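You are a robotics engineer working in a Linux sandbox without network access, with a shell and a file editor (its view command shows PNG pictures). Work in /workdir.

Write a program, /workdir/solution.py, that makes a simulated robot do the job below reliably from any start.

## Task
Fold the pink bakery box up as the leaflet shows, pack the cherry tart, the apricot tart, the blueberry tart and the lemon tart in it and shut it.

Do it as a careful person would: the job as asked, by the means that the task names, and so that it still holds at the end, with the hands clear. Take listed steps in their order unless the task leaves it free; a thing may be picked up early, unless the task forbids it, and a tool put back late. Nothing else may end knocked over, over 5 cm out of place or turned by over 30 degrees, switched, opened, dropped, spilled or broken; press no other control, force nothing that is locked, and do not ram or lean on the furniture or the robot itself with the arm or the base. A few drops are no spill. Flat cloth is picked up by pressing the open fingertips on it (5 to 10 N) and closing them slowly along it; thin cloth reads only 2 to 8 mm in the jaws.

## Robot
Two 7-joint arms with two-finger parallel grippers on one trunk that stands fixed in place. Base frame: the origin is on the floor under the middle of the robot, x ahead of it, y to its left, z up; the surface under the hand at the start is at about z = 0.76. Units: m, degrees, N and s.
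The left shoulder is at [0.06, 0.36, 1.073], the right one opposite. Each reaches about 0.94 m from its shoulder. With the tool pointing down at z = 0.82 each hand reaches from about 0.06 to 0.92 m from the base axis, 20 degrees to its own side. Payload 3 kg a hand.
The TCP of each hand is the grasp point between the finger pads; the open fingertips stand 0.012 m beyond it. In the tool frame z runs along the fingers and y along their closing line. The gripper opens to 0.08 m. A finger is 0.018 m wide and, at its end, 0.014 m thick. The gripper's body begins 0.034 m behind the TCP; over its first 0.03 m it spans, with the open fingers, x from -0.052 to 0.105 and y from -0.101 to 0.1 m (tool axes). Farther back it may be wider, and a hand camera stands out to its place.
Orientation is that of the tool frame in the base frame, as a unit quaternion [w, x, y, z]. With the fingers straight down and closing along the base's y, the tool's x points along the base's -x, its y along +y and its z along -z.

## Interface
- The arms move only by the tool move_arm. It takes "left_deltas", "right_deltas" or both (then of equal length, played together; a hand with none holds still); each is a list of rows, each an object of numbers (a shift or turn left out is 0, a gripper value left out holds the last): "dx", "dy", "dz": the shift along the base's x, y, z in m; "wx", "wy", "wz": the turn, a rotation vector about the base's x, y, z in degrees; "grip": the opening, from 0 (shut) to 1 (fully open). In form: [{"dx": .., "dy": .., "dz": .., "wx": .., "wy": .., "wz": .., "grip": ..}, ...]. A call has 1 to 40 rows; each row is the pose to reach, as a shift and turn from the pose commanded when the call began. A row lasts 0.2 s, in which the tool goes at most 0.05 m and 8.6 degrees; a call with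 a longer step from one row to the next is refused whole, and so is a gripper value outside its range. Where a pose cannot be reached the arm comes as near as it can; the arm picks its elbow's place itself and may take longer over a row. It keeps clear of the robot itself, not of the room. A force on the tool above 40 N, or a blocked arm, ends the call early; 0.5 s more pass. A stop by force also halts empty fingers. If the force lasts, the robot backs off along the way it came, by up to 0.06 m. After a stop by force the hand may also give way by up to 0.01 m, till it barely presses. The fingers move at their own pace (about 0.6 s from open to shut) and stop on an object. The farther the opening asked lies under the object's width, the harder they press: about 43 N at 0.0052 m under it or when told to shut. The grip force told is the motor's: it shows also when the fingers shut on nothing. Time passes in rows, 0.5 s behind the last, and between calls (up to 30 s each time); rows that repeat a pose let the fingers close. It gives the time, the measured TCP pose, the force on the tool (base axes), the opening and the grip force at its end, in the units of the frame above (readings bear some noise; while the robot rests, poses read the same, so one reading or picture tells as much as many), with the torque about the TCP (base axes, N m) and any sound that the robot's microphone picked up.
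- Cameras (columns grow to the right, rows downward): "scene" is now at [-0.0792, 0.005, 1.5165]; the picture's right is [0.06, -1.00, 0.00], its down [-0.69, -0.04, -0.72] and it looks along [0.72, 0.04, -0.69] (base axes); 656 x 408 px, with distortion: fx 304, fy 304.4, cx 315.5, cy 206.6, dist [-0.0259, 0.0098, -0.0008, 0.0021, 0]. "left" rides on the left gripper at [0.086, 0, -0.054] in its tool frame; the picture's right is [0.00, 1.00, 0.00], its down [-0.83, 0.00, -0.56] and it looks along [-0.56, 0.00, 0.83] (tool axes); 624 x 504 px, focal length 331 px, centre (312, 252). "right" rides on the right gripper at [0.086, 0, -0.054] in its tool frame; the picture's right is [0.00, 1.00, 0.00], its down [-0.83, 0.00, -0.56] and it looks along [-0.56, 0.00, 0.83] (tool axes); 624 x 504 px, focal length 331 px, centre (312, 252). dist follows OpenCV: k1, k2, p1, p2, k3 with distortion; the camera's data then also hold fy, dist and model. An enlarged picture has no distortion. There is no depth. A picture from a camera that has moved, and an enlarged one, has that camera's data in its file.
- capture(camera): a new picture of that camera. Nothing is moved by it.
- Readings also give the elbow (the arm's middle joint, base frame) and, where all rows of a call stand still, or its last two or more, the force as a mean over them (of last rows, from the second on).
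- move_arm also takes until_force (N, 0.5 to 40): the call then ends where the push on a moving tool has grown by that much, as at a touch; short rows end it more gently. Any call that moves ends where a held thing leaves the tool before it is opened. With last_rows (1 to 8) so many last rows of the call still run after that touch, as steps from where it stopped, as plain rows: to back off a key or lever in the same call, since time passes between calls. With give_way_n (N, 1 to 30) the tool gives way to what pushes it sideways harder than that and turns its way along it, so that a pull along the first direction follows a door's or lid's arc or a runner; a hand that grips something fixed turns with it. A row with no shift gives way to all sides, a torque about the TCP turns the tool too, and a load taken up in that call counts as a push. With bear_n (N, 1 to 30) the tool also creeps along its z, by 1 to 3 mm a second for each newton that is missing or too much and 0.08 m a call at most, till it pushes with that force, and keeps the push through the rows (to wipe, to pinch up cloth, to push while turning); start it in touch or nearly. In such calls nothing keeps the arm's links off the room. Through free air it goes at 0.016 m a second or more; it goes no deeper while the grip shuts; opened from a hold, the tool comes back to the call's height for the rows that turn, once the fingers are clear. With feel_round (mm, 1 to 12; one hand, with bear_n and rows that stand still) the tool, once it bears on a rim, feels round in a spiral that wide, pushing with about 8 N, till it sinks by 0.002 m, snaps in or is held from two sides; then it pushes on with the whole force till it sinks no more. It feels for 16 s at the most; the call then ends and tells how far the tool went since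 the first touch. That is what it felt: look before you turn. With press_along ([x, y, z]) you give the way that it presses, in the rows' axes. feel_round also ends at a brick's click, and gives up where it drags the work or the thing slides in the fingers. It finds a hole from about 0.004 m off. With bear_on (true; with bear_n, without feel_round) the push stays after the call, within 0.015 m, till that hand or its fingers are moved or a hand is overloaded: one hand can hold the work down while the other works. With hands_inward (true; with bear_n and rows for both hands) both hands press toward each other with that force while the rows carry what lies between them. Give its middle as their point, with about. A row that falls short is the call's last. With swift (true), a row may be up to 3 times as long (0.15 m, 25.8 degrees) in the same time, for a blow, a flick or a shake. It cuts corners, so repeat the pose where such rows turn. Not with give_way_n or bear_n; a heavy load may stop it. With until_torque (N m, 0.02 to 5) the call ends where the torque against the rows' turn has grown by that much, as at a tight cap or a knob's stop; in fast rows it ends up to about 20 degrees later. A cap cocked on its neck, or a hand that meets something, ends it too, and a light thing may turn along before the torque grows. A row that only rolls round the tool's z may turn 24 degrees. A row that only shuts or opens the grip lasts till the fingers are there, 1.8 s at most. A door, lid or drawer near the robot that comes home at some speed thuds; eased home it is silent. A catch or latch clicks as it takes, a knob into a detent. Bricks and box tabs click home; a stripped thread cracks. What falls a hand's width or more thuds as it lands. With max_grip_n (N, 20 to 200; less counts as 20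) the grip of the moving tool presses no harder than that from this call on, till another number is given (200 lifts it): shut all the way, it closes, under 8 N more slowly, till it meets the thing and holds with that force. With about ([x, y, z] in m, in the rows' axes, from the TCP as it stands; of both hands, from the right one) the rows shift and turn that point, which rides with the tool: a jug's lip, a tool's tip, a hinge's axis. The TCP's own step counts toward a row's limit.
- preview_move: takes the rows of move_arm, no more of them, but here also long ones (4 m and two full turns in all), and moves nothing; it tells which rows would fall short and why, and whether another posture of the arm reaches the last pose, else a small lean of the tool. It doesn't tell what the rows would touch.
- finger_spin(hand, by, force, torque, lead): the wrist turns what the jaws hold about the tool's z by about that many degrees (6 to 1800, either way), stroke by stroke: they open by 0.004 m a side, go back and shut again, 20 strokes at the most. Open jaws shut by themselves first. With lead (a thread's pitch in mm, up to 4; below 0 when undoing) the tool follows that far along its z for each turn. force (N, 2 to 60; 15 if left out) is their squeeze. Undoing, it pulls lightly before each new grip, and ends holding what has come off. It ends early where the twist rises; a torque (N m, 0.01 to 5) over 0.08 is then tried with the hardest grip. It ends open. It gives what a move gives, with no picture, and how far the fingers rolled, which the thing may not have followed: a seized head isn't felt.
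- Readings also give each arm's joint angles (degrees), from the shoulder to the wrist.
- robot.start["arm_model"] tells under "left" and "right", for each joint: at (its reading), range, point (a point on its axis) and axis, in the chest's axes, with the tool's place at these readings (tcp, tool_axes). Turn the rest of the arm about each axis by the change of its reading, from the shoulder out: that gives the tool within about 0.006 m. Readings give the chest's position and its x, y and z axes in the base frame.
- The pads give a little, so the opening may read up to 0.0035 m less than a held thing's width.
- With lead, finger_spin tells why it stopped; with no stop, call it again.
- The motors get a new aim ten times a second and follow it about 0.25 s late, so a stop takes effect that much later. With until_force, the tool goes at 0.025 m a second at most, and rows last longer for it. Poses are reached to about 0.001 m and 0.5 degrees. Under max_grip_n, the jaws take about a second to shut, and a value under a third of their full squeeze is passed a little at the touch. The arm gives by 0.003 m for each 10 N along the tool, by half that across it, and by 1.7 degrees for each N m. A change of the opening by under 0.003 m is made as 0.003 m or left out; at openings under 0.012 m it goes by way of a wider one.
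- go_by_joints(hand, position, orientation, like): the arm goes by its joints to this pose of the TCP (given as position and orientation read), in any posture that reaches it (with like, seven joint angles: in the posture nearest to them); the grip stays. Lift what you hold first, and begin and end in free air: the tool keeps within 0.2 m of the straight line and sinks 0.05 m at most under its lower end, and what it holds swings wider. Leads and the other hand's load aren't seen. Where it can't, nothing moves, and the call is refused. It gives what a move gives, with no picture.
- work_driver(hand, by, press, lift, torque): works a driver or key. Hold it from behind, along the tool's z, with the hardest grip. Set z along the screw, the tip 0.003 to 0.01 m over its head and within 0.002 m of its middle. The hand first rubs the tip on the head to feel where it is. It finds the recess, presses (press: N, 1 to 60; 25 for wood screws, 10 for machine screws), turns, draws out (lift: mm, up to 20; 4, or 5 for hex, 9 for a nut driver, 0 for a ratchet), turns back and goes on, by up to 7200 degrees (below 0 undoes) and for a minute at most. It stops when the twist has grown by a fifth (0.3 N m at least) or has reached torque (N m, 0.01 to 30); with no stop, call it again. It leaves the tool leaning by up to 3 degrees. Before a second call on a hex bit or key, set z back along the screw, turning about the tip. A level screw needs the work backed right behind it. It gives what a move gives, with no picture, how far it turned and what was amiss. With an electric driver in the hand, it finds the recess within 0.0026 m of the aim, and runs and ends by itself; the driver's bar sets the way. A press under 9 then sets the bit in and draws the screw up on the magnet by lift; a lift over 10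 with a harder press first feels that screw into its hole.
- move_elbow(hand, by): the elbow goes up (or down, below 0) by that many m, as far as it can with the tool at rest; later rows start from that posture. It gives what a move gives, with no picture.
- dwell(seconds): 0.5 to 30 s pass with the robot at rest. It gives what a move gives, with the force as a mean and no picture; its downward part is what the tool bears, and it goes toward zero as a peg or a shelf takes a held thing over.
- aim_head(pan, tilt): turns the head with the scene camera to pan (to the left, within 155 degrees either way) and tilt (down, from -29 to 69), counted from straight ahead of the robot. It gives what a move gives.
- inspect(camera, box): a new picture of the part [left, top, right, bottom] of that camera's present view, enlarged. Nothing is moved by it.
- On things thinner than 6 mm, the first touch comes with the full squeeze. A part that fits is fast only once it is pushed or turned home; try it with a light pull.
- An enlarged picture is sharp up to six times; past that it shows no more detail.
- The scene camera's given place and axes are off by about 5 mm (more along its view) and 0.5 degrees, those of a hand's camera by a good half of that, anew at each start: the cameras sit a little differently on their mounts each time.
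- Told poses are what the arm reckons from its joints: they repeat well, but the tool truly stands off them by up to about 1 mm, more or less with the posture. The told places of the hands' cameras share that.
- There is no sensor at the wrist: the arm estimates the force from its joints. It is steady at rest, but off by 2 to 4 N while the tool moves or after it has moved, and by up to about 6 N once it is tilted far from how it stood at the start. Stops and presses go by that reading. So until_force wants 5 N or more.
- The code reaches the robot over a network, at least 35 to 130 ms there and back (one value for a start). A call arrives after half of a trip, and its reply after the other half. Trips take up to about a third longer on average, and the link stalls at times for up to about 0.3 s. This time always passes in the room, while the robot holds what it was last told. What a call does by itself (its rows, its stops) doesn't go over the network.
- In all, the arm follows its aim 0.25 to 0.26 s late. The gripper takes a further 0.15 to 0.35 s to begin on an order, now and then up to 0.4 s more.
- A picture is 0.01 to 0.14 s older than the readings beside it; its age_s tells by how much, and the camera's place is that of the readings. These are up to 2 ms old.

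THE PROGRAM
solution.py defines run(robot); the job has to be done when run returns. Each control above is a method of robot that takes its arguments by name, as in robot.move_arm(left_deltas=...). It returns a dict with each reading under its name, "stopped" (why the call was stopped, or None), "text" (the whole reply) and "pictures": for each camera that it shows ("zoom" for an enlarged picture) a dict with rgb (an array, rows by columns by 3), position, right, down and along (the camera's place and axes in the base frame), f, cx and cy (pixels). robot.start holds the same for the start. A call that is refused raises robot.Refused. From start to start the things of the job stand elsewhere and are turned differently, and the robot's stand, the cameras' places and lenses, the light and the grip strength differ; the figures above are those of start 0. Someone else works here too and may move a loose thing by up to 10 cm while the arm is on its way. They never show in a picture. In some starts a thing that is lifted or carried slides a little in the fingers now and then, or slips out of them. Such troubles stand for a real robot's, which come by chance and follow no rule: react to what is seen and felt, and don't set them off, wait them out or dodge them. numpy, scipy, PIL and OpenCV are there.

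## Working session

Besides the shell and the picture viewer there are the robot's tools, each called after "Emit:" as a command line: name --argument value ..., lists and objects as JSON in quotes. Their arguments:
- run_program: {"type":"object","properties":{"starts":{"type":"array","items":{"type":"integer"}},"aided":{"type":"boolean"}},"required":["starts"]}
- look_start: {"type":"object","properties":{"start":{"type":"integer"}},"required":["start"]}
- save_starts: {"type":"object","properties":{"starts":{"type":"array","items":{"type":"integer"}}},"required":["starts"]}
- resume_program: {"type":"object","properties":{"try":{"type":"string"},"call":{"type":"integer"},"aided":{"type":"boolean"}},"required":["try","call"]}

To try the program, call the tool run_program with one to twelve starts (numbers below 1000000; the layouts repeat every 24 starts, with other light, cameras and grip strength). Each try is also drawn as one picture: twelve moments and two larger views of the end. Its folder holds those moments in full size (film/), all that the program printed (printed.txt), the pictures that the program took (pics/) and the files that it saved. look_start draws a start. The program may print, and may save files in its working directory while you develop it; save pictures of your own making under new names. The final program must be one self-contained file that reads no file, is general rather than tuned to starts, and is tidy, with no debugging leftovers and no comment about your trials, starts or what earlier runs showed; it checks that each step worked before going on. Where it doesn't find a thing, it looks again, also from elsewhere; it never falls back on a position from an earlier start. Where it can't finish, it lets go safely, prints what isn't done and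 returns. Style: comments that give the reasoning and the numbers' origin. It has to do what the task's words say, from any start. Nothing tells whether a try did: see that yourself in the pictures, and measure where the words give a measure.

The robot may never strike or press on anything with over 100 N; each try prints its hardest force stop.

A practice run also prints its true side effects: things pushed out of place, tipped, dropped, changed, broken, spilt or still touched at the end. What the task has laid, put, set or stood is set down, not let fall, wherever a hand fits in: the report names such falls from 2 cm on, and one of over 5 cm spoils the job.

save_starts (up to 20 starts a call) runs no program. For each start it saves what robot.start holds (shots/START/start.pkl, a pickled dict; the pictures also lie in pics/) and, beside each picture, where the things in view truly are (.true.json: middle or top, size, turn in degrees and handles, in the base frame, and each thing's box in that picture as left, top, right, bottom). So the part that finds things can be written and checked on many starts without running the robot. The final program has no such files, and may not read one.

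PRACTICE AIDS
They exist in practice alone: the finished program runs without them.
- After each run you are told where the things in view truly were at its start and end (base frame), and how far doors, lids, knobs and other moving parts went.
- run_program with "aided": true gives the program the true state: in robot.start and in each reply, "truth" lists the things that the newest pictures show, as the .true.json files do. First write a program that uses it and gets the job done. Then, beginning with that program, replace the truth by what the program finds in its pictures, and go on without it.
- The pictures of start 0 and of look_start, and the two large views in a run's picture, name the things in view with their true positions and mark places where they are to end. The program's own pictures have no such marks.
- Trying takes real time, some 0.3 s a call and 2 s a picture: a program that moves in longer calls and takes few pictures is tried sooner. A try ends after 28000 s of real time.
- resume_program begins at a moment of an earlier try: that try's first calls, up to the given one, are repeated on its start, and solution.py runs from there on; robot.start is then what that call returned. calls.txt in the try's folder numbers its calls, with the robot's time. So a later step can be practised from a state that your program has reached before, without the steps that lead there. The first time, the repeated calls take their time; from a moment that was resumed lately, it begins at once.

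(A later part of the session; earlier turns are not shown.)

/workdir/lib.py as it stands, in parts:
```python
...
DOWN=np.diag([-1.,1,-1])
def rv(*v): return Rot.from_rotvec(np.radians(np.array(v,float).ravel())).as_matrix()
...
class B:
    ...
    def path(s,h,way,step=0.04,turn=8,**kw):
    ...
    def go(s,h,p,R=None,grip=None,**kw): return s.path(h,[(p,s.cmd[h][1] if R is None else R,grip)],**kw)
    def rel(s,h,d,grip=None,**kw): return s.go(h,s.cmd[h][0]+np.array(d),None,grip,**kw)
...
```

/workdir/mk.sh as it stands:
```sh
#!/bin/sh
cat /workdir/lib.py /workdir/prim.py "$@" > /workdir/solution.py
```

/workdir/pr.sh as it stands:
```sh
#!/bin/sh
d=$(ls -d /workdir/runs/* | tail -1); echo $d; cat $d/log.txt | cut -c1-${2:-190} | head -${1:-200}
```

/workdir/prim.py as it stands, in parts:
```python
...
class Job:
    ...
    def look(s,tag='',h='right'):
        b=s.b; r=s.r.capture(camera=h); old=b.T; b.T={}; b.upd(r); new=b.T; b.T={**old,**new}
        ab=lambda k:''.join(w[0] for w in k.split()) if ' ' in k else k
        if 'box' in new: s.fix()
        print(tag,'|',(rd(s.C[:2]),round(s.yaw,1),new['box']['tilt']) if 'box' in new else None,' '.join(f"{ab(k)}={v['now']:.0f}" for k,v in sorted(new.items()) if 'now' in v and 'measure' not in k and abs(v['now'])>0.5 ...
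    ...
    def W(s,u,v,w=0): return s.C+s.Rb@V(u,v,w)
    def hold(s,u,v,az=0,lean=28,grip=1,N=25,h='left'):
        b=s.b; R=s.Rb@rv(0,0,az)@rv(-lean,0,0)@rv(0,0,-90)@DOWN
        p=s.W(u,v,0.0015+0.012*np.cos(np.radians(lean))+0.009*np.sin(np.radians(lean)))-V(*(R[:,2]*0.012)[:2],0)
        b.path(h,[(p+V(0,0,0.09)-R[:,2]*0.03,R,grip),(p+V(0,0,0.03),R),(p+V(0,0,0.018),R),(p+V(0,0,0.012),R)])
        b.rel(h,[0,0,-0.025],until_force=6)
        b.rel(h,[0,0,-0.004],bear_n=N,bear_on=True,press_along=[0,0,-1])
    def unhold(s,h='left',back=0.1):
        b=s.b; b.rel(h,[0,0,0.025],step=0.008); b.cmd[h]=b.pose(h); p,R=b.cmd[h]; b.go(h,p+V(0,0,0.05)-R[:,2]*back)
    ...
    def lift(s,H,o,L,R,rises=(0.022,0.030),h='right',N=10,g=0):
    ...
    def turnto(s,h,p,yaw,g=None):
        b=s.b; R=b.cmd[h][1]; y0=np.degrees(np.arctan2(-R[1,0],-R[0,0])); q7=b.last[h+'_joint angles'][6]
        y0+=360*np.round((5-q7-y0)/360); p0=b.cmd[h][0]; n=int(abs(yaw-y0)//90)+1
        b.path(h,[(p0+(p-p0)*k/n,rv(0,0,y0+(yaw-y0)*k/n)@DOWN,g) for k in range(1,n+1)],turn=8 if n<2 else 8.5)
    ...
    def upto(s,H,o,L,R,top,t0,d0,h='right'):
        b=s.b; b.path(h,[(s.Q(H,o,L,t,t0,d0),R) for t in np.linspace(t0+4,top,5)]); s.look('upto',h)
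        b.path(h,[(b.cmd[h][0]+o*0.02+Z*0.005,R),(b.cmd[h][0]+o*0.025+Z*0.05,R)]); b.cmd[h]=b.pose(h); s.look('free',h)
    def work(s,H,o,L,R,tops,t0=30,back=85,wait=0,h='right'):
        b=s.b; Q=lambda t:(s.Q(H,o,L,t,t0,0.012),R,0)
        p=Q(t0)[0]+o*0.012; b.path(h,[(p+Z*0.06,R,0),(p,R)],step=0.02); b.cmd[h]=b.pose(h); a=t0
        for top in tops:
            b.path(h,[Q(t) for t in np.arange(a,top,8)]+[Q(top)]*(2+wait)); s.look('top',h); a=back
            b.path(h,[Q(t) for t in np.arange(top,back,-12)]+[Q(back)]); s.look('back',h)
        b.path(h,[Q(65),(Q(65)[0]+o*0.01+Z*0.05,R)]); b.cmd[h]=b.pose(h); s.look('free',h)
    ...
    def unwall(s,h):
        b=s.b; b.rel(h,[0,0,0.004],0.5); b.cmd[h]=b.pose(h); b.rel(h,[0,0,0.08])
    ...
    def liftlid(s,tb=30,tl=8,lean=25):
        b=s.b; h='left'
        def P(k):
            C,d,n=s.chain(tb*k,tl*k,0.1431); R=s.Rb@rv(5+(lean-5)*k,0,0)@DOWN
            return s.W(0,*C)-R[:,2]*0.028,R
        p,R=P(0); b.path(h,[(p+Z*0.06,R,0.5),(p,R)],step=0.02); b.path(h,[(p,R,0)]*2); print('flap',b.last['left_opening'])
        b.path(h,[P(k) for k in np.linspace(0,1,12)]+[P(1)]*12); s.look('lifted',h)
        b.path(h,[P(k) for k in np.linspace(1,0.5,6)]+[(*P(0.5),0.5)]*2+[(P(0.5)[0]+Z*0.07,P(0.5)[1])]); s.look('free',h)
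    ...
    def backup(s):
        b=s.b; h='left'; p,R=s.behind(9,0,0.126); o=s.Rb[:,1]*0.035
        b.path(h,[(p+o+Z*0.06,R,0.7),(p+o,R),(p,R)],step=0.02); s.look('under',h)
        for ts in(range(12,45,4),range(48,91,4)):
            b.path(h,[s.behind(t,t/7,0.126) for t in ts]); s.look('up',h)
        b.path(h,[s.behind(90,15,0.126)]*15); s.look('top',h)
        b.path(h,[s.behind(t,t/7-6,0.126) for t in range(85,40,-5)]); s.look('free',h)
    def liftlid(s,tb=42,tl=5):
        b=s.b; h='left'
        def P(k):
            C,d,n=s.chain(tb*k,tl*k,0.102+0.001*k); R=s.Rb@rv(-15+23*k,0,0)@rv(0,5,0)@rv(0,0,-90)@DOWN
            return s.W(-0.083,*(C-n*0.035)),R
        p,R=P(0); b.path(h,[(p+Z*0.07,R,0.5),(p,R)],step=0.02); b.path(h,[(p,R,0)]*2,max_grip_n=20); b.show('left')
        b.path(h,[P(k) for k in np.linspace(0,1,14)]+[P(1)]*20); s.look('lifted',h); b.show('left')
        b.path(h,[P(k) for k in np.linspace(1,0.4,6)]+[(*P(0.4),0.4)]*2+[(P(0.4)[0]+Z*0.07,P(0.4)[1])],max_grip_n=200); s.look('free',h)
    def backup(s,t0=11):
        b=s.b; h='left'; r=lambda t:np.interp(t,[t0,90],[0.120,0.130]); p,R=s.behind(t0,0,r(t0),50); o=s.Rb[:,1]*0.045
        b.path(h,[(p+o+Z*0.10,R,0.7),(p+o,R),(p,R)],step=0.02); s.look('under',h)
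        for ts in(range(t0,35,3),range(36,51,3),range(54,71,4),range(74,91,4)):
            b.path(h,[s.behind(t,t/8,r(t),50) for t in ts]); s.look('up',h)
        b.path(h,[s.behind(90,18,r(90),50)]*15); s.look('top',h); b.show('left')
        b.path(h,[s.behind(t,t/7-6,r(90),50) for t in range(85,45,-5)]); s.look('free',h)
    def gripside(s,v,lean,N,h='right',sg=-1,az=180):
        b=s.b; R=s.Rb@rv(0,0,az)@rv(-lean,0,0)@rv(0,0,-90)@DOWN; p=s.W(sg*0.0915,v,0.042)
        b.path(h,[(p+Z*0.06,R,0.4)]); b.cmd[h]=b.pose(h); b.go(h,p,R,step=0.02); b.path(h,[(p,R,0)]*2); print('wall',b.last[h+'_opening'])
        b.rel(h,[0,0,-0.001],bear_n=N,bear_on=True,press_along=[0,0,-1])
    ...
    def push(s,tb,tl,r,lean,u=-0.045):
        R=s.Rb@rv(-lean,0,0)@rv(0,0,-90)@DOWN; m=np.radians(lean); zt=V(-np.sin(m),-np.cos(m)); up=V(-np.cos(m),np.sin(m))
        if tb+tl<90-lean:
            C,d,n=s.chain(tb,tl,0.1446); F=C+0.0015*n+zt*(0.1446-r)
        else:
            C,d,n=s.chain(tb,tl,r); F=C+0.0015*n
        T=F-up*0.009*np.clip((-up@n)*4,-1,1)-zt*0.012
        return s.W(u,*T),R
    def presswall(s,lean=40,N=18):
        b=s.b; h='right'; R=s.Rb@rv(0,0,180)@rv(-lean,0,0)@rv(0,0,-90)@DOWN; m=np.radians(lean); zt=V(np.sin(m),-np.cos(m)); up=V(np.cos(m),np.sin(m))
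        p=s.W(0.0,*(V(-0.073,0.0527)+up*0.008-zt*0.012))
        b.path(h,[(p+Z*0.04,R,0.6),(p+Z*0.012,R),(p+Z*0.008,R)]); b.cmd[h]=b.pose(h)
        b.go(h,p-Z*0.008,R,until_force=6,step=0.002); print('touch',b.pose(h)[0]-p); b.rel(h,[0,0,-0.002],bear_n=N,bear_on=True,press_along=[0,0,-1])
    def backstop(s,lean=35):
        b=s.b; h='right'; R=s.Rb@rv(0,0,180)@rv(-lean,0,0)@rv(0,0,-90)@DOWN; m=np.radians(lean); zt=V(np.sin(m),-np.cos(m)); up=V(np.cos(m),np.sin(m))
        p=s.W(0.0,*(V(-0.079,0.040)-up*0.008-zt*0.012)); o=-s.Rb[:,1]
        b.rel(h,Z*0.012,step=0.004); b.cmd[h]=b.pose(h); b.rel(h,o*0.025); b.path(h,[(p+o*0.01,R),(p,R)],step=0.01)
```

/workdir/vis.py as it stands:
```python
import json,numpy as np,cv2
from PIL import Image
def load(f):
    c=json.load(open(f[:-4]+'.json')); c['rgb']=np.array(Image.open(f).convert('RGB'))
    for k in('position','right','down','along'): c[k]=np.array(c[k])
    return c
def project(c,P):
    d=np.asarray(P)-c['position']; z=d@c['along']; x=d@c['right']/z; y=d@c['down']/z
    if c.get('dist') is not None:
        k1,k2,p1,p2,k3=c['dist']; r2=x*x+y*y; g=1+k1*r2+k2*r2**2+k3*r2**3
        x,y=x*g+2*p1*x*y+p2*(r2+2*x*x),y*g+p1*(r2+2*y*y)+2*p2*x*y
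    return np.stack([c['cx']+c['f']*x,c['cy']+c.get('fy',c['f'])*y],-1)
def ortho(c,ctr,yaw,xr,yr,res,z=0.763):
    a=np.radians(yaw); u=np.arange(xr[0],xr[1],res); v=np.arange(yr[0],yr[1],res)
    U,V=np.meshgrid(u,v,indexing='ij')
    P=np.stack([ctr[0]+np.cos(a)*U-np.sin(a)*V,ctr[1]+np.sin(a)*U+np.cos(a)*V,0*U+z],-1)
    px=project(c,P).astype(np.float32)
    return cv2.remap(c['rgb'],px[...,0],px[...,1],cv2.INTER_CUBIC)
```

View /workdir/pics/a.png

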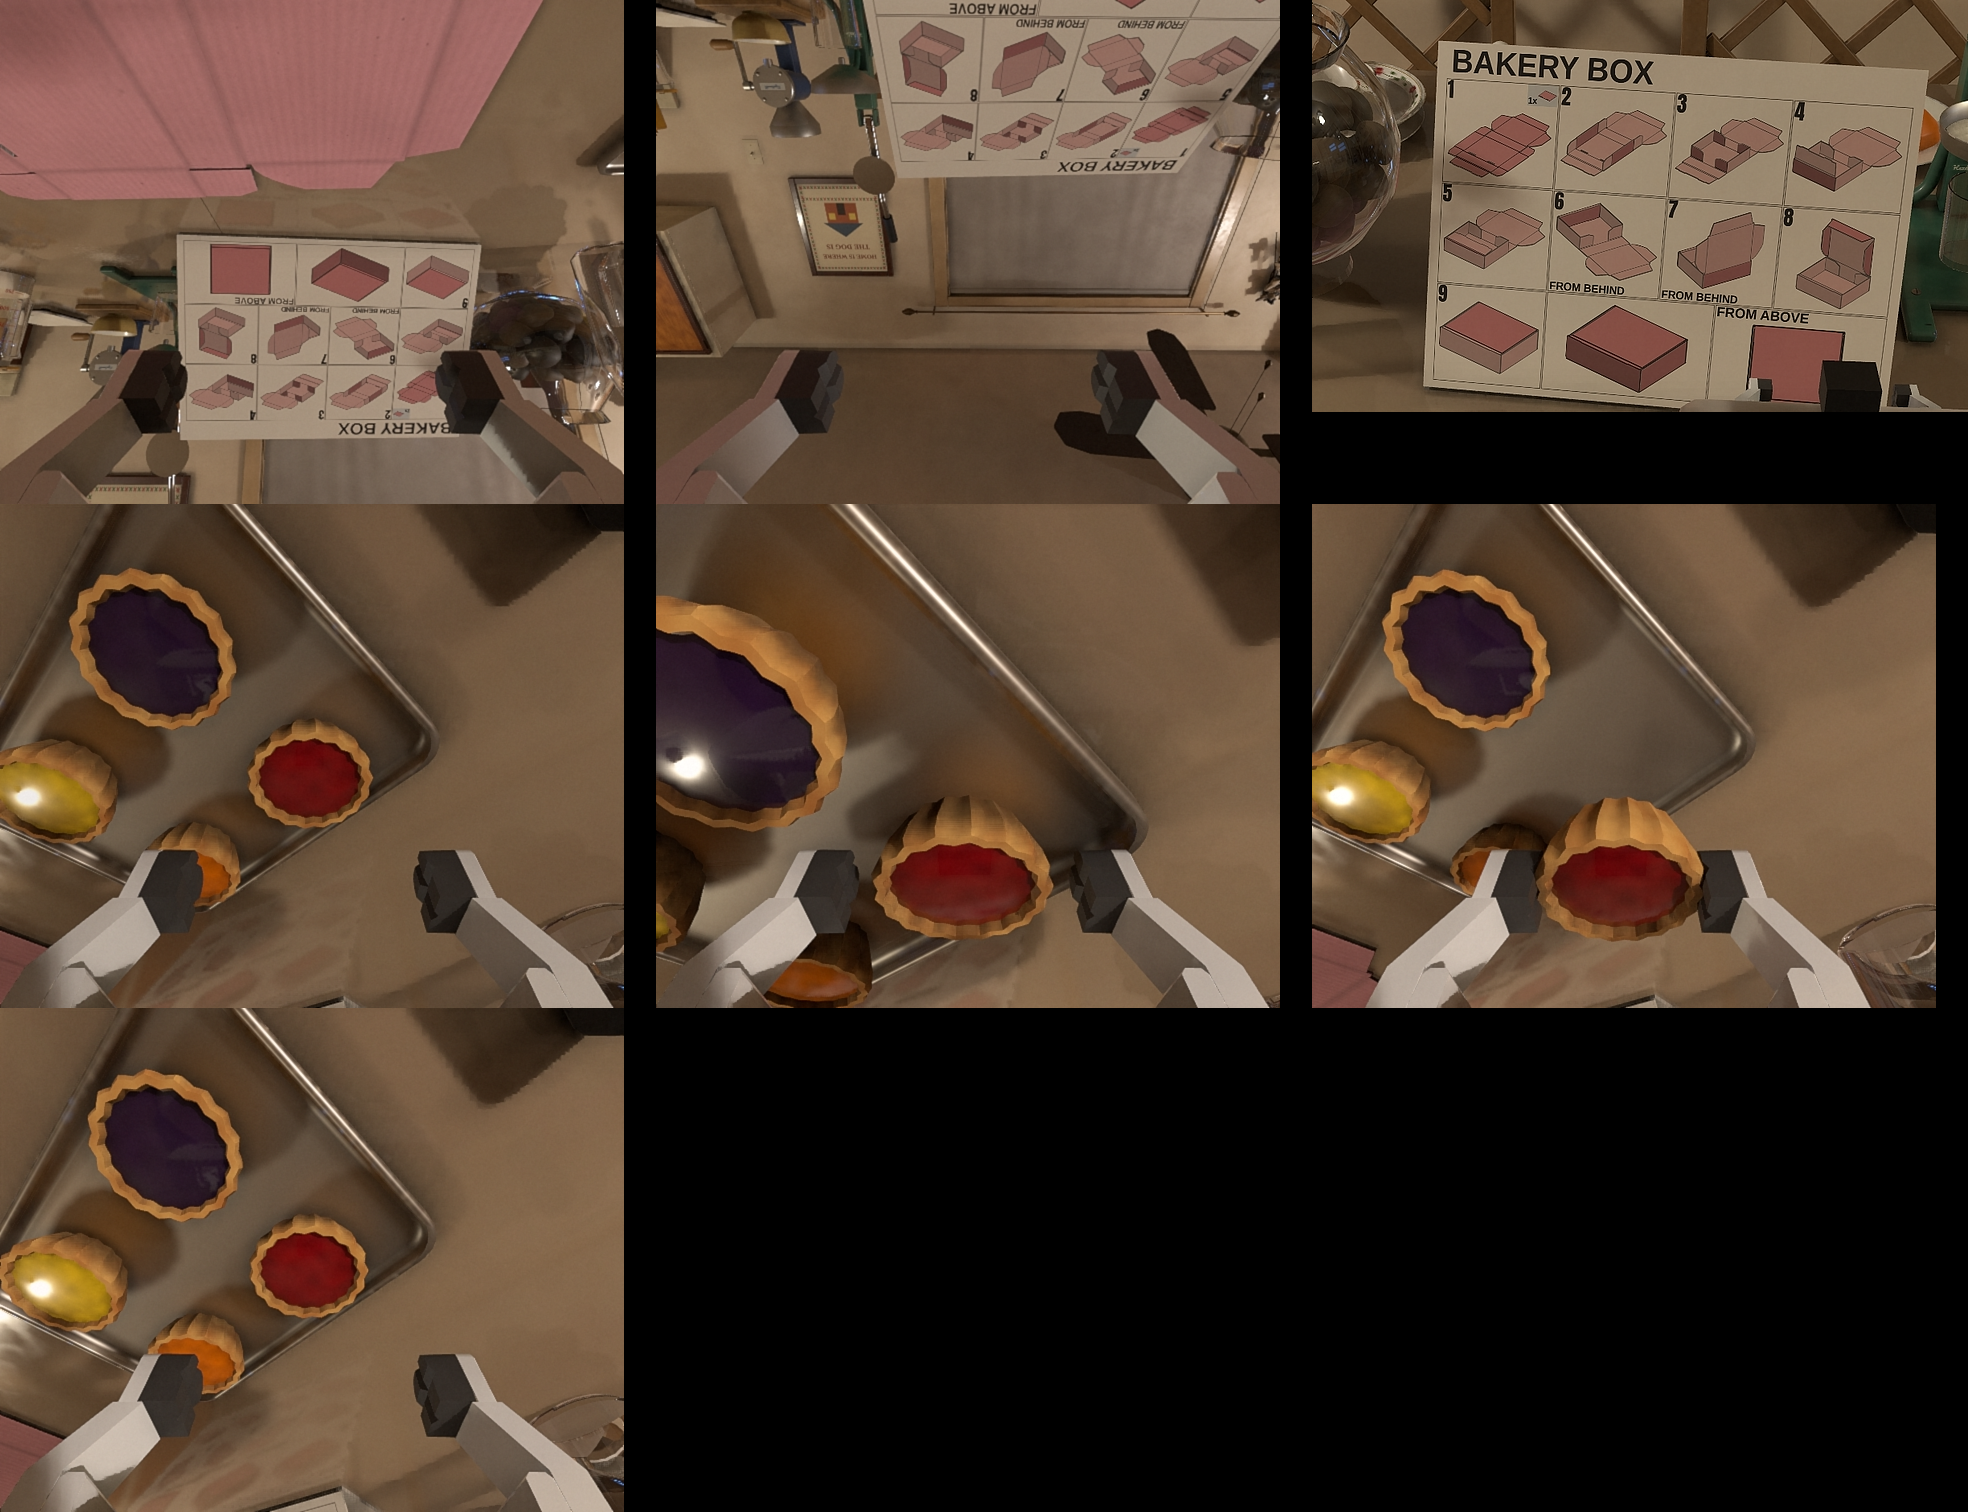

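```bash
cd /workdir
python3 - <<'E'
from vis import *
c=load('runs/049_start0/pics/002_right.png')
im=ortho(c,(0.686,-0.222),2,(0.06,0.15),(0.06,0.33),0.0002,z=0.7628)
im=im.copy()
for v in np.arange(0.06,0.33,0.02):
    x=int((v-0.06)/0.0002); cv2.line(im,(x,0),(x,12),(0,0,0),1); cv2.putText(im,f'{v:.2f}',(x+2,24),0,0.4,(0,0,0),1)
for u in np.arange(0.06,0.15,0.01):
    y=int((u-0.06)/0.0002); cv2.line(im,(0,y),(12,y),(0,0,0),1); cv2.putText(im,f'{u:.2f}',(14,y+4),0,0.4,(0,0,0),1)
Image.fromarray(im).save('pics/a.png')
E
```

```text
(no output)
```

View /workdir/pics/a.png

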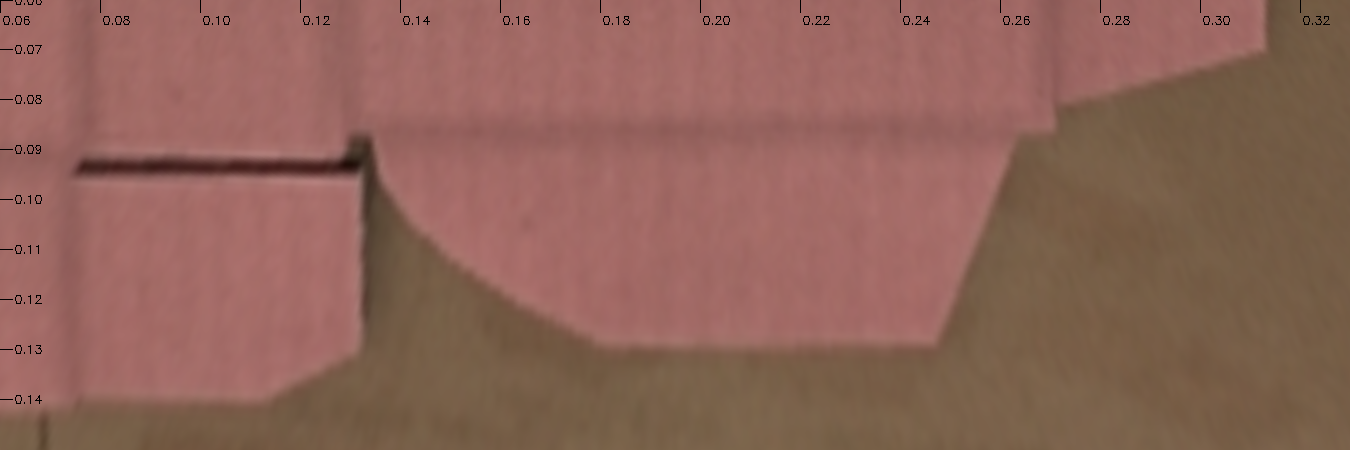

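```bash
cd /workdir
cat >> prim.py <<'E'
    def lidparts(s,wing,flap):
        j=s; b=s.b; W=s.W
        RR=j.Rb@rv(0,0,90)@DOWN
        j.hold(0.0,0.258,0,lean=30,grip=0.6)
        j.turnto('right',W(0.14,0.1,0.12),j.yaw+90,0)
        for sg in(1,-1):
            H=W(sg*0.087,0.192); o=sg*j.Rb[:,0]
            H,th,d0=j.lift(H,o,0.043,RR,rises=(0.019,0.026)); j.upto(H,o,0.043,RR,70,th,d0)
            j.work(H,o,0.043,RR,[wing[sg<0]],back=75,wait=25)
            if sg==1: b.path('right',[(W(0.13,0.13,0.12),RR),(W(-0.14,0.13,0.12),RR)])
        b.go('right',W(-0.1,0.0,0.14)); j.unhold(back=0.02); j.look()
        RL=j.Rb@DOWN
        b.go('left',W(0.04,0.36,0.12),RL,0.5)
        j.hold(-0.02,0.16,180,lean=6,h='right',N=28,grip=0.4)
        H=W(0.04,0.2708); o=j.Rb[:,1]
        H,th,d0=j.lift(H,o,0.042,RL,rises=(0.019,0.026),h='left',g=0.04); j.upto(H,o,0.042,RL,70,th,d0,h='left')
        j.unhold('right',back=0.02); j.look()
        j.gripside(-0.038,30,24); j.look()
        j.work(W(0,0.2708),o,0.042,RL,[flap],back=75,wait=25,h='left')
        j.liftlid(); j.backup()
    def ready(s):
        j=s; b=s.b; h='left'
        b.rel(h,[0,0.05,0.0]); b.rel(h,[0,0.03,0.0])
        p,R=j.push(47,5,0.125,50); o=j.Rb[:,1]
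        R0=b.cmd[h][1]; b.path(h,[(p+o*0.10+Z*0.06,R0@rv(0,0,k),0.6) for k in(60,120,180)])
        j.unwall('right'); j.look(); j.presswall(); j.look()
        b.path(h,[(p+o*0.10,R),(p,R)],step=0.02); j.look('under',h)
        b.path(h,[j.push(t,5+(t-47)/8,0.125,50) for t in range(50,91,4)]); j.look('up',h)
        b.path(h,[j.push(90,t,np.interp(t,[10,25],[0.125,0.102]),50) for t in range(12,26,3)]); j.look('25',h)
    def shut(s):
        j=s; b=s.b; h='left'
        P=lambda t:j.push(90,t,np.interp(t,[25,90],[0.102,0.106]),np.interp(t,[25,80],[50,31]))
        for a,c in((28,37),(38,45),(46,53),(54,61)):
            b.path(h,[P(t) for t in range(a,c,2)]); j.look(c,h)
        j.backstop(); j.look('backstop')
        for a,c in((62,75),(76,87),(88,95)):
            b.path(h,[P(t) for t in range(a,c,2)]); j.look(c,h)
        b.path(h,[b.cmd[h]]*35); j.look('held',h)
        b.path(h,[P(t) for t in range(92,80,-2)]); j.look('off',h); b.rel(h,[0,0.03,0.12]); j.look('away',h)
        b.rel('right',[0,-0.05,0.02]); s.r.dwell(seconds=20); j.look('away')
E
cat > ex/e36.py <<'E'
def run(robot):
    j=Job(robot); b=j.b; j.look(); W=j.W
    b.rel('right',[0,-0.06,0.02]); b.rel('left',[0,0.06,0.04])
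    j.lidparts((143,147),176); j.ready(); j.shut()
E
./mk.sh ex/e36.py
```

```text
(no output)
```

Emit:
resume_program --try "043_start0" --call 174 --aided true

```text
start 0: the program ran to its end; ended at 590 s after 170 calls; force stops 1, the hardest at 40 N; side effects: none; picture: runs/050_start0/film.png
truly, at the start (base frame, m): pink bakery box middle [0.686, -0.222, 0.761], turned 2.0 degrees; cherry tart middle [0.727, 0.36, 0.774], turned -85.0 degrees; pink bakery box inside top [0.686, -0.22, 0.763], turned 2.0 degrees; apricot tart middle [0.734, 0.272, 0.774], turned -62.0 degrees; blueberry tart middle [0.655, 0.354, 0.774], turned -39.0 degrees; lemon tart middle [0.662, 0.267, 0.774], turned -16.0 degrees; measure button middle [0.657, 0.497, 0.789], slid to -0.0 (shut 0.0, open 0.003); tin tart tray middle [0.695, 0.313, 0.766], turned -85.0 degrees; laser measure middle [0.675, 0.5, 0.773], turned 8.0 degrees; pink bakery box left back ear middle [0.566, -0.124, 0.761], turned to 0.0 degrees (shut 90.0, open 0.0); pink bakery box left side middle [0.569, -0.226, 0.761], turned to -0.0 degrees (shut 90.0, open 0.0); pink bakery box left lid wing middle [0.573, -0.023, 0.761], turned to 0.0 degrees (shut 90.0, open 0.0); pink bakery box back wall middle [0.683, -0.12, 0.761], turned to -0.0 degrees (shut 90.0, open 0.0); pink bakery box lid middle [0.679, -0.023, 0.761], turned to 0.0 degrees (shut 90.0, open 0.0); pink bakery box left front ear middle [0.573, -0.329, 0.761], turned to -0.0 degrees (shut 90.0, open 0.0); pink bakery box lid flap middle [0.676, 0.07, 0.761], turned to 0.0 degrees (shut 90.0, open 0.0)
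truly, at the end (base frame, m): pink bakery box middle [0.642, -0.278, 0.761], turned -3.0 degrees; pink bakery box inside top [0.642, -0.276, 0.763], turned -3.0 degrees; pink bakery box wall top middle [0.638, -0.351, 0.813], turned to 89.3 degrees (shut 90.0, open 0.0); pink bakery box front wall middle [0.638, -0.355, 0.787], turned to 89.4 degrees (shut 90.0, open 0.0); pink bakery box inner wall middle [0.638, -0.347, 0.787], turned to 89.9 degrees (shut 90.0, open 0.0); pink bakery box left front ear middle [0.576, -0.348, 0.787], turned to 89.6 degrees (shut 90.0, open 0.0); pink bakery box right side middle [0.733, -0.283, 0.787], turned to 90.0 degrees (shut 90.0, open 0.0); pink bakery box left side middle [0.55, -0.273, 0.787], turned to 90.4 degrees (shut 90.0, open 0.0); pink bakery box left back ear middle [0.583, -0.201, 0.787], turned to 88.3 degrees (shut 90.0, open 0.0); pink bakery box right back ear middle [0.708, -0.207, 0.787], turned to 87.5 degrees (shut 90.0, open 0.0); pink bakery box back wall middle [0.647, -0.176, 0.766], turned to 9.1 degrees (shut 90.0, open 0.0); pink bakery box left lid wing middle [0.562, -0.074, 0.797], turned to 81.0 degrees (shut 90.0, open 0.0); pink bakery box lid middle [0.652, -0.08, 0.778], turned to -2.7 degrees (shut 90.0, open 0.0); pink bakery box right lid wing middle [0.742, -0.084, 0.797], turned to 81.6 degrees (shut 90.0, open 0.0); cup of rice middle [0.94, -0.53, 0.786], turned 0.0 degrees; pink bakery box lid flap middle [0.657, 0.012, 0.788], turned to 0.5 degrees (shut 90.0, open 0.0)
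truly, parts that move: measure button slides from 0 (shut) to 3 (open) mm: -0 at the start, -0 to -0 on the way, -0 at the end; pink bakery box left back ear turns from 90 (shut) to 0 (open) degrees: 0 at the start, 0 to 88.5 on the way, 88.3 at the end; pink bakery box left side turns from 90 (shut) to 0 (open) degrees: -0 at the start, -0 to 90.5 on the way, 90.4 at the end; pink bakery box left lid wing turns from 90 (shut) to 0 (open) degrees: 0 at the start, 0 to 138.6 on the way, 81 at the end; pink bakery box back wall turns from 90 (shut) to 0 (open) degrees: -0 at the start, -0.1 to 45.5 on the way, 9.1 at the end; pink bakery box lid turns from 90 (shut) to 0 (open) degrees: 0 at the start, -4.5 to 3.2 on the way, -2.7 at the end; pink bakery box left front ear turns from 90 (shut) to 0 (open) degrees: -0 at the start, -0 to 89.6 on the way, 89.6 at the end; pink bakery box lid flap turns from 90 (shut) to 0 (open) degrees: 0 at the start, 0 to 10 on the way, 0.5 at the end
```

```bash
cd /workdir && ./pr.sh 200 220 | sed 's/ fw=[0-9]* iw=[0-9]*//; s/ wt=[0-9]*//; s/ rfe=90//; s/ lfe=90//' | tail -18
```

```text
 | ([0.641, -0.278], -3.0, 0) bw=9 lbe=88 llw=81 ls=90 rs=90 F [0.4, 1.3, 3.1] [0.7, -1.9, -0.1] t 526.2
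touch [0.0002 0.0003 0.0005]
 | ([0.642, -0.278], -3.0, 0) bw=9 lbe=88 llw=81 ls=90 rbe=88 rs=90 F [-3.5, 3.2, 19.4] [0.0, -1.1, 0.1] t 531.0
under | ([0.642, -0.278], -3.0, 0) lbe=88 llw=81 ls=90 lid=-3 rs=90 F [-3.3, 3.2, 19.5] [-1.6, -1.2, 0.9] t 534.2
up | ([0.642, -0.278], -3.0, 0) bw=9 lbe=88 llw=81 ls=90 lid=-3 rs=90 F [-2.6, 2.9, 16.8] [0.0, -1.2, 0.4] t 537.3
25 | ([0.642, -0.278], -3.0, 0) bw=9 lbe=88 llw=81 ls=90 lid=-3 rs=90 F [-2.6, 3.4, 18.8] [-0.4, -1.2, 0.5] t 539.2
37 | ([0.642, -0.278], -3.0, 0) bw=9 lbe=88 llw=81 ls=90 lid=-3 rs=90 F [-2.6, 3.0, 16.3] [-0.3, -0.8, 0.1] t 541.0
45 | ([0.642, -0.278], -3.0, 0) bw=9 lbe=88 llw=81 ls=90 lid=-3 rs=90 F [-2.1, 3.0, 16.9] [-0.4, -0.5, -0.2] t 542.6
53 | ([0.642, -0.278], -3.0, 0) bw=9 lbe=88 llw=81 ls=90 lid=-3 rs=90 F [-2.2, 3.2, 16.5] [-0.3, -1.0, 0.5] t 544.2
61 | ([0.642, -0.278], -3.0, 0) bw=9 lbe=88 llw=81 ls=90 lid=-3 rlw=82 rs=90 F [-2.3, 3.2, 16.7] [-0.5, -1.0, 1.1] t 545.7
backstop | ([0.642, -0.278], -3.0, 0) bw=9 lbe=88 llw=81 ls=90 lid=-3 rlw=82 rs=90 F [-0.1, 1.6, 2.3] [0.5, -0.6, 0.7] t 549.4
75 | ([0.642, -0.278], -3.0, 0) bw=9 lbe=88 llw=81 ls=90 lid=-3 rlw=82 rs=90 F [-0.7, 1.6, 2.4] [-1.0, -1.0, 0.3] t 551.7
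87 | ([0.642, -0.278], -3.0, 0) bw=9 lbe=88 llw=81 ls=90 lid=-3 rlw=82 rs=90 F [-0.6, 2.3, 2.6] [0.8, -0.1, 0.9] t 553.7
95 | ([0.642, -0.278], -3.0, 0) bw=9 lbe=88 llw=81 ls=90 lid=-3 rlw=82 rs=90 F [-0.6, 2.3, 2.4] [0.5, -1.1, 1.9] t 555.3
held | ([0.642, -0.278], -3.0, 0) bw=9 lbe=88 llw=81 ls=90 lid=-3 rlw=82 rs=90 F [-0.4, 2.1, 2.5] [0.3, -1.0, 1.8] t 563.1
off | ([0.642, -0.278], -3.0, 0) bw=9 lbe=88 llw=81 ls=90 lid=-3 rlw=82 rs=90 F [-0.6, 2.2, 2.6] [-1.8, -0.5, -0.8] t 565.2
away | ([0.642, -0.278], -3.0, 0) bw=9 lbe=88 llw=81 ls=90 lid=-3 rlw=82 rs=90 F [-0.1, 2.0, 2.7] [0.0, -1.7, 0.2] t 567.6
away | ([0.642, -0.278], -3.0, 0) bw=9 lbe=88 llw=81 ls=90 lid=-3 rbe=88 rs=90 F [0.7, 1.7, -0.1] [-0.5, -1.1, -0.6] t 568.8
```

```bash
cd /workdir && ls && ls ex runs | tail -100
```

```text
ex
feas.py
kin.py
lib.py
lib0.py
mk.sh
mont.py
pics
pr.sh
prim.py
runs
shots
solution.py
start0
t.py
vis.py
ex:
e1.py
e10.py
e11.py
e12.py
e13.py
e14.py
e15.py
e16.py
e17.py
e18.py
e19.py
e2.py
e20.py
e21.py
e22.py
e23.py
e24.py
e25.py
e26.py
e27.py
e28.py
e29.py
e3.py
e30.py
e31.py
e32.py
e33.py
e34.py
e35.py
e36.py
e4.py
e5.py
e6.py
e7.py
e8.py
e9.py

runs:
003_start0
004_start0
005_start0
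006_start0
007_start0
008_start0
009_start0
010_start0
011_start0
012_start0
013_start0
014_start0
015_start0
016_start0
017_start0
018_start0
019_start0
020_start0
021_start0
022_start0
023_start0
024_start0
025_start0
026_start16
026_start26
026_start3
026_start6
027_start16
028_start18
029_start0
030_start0
031_start0
032_start0
033_start0
034_start0
035_start0
036_start0
037_start0
038_start0
039_start0
040_start0
041_start0
042_start0
043_start0
044_start0
045_start0
046_start0
047_start0
048_start0
049_start0
050_start0
```

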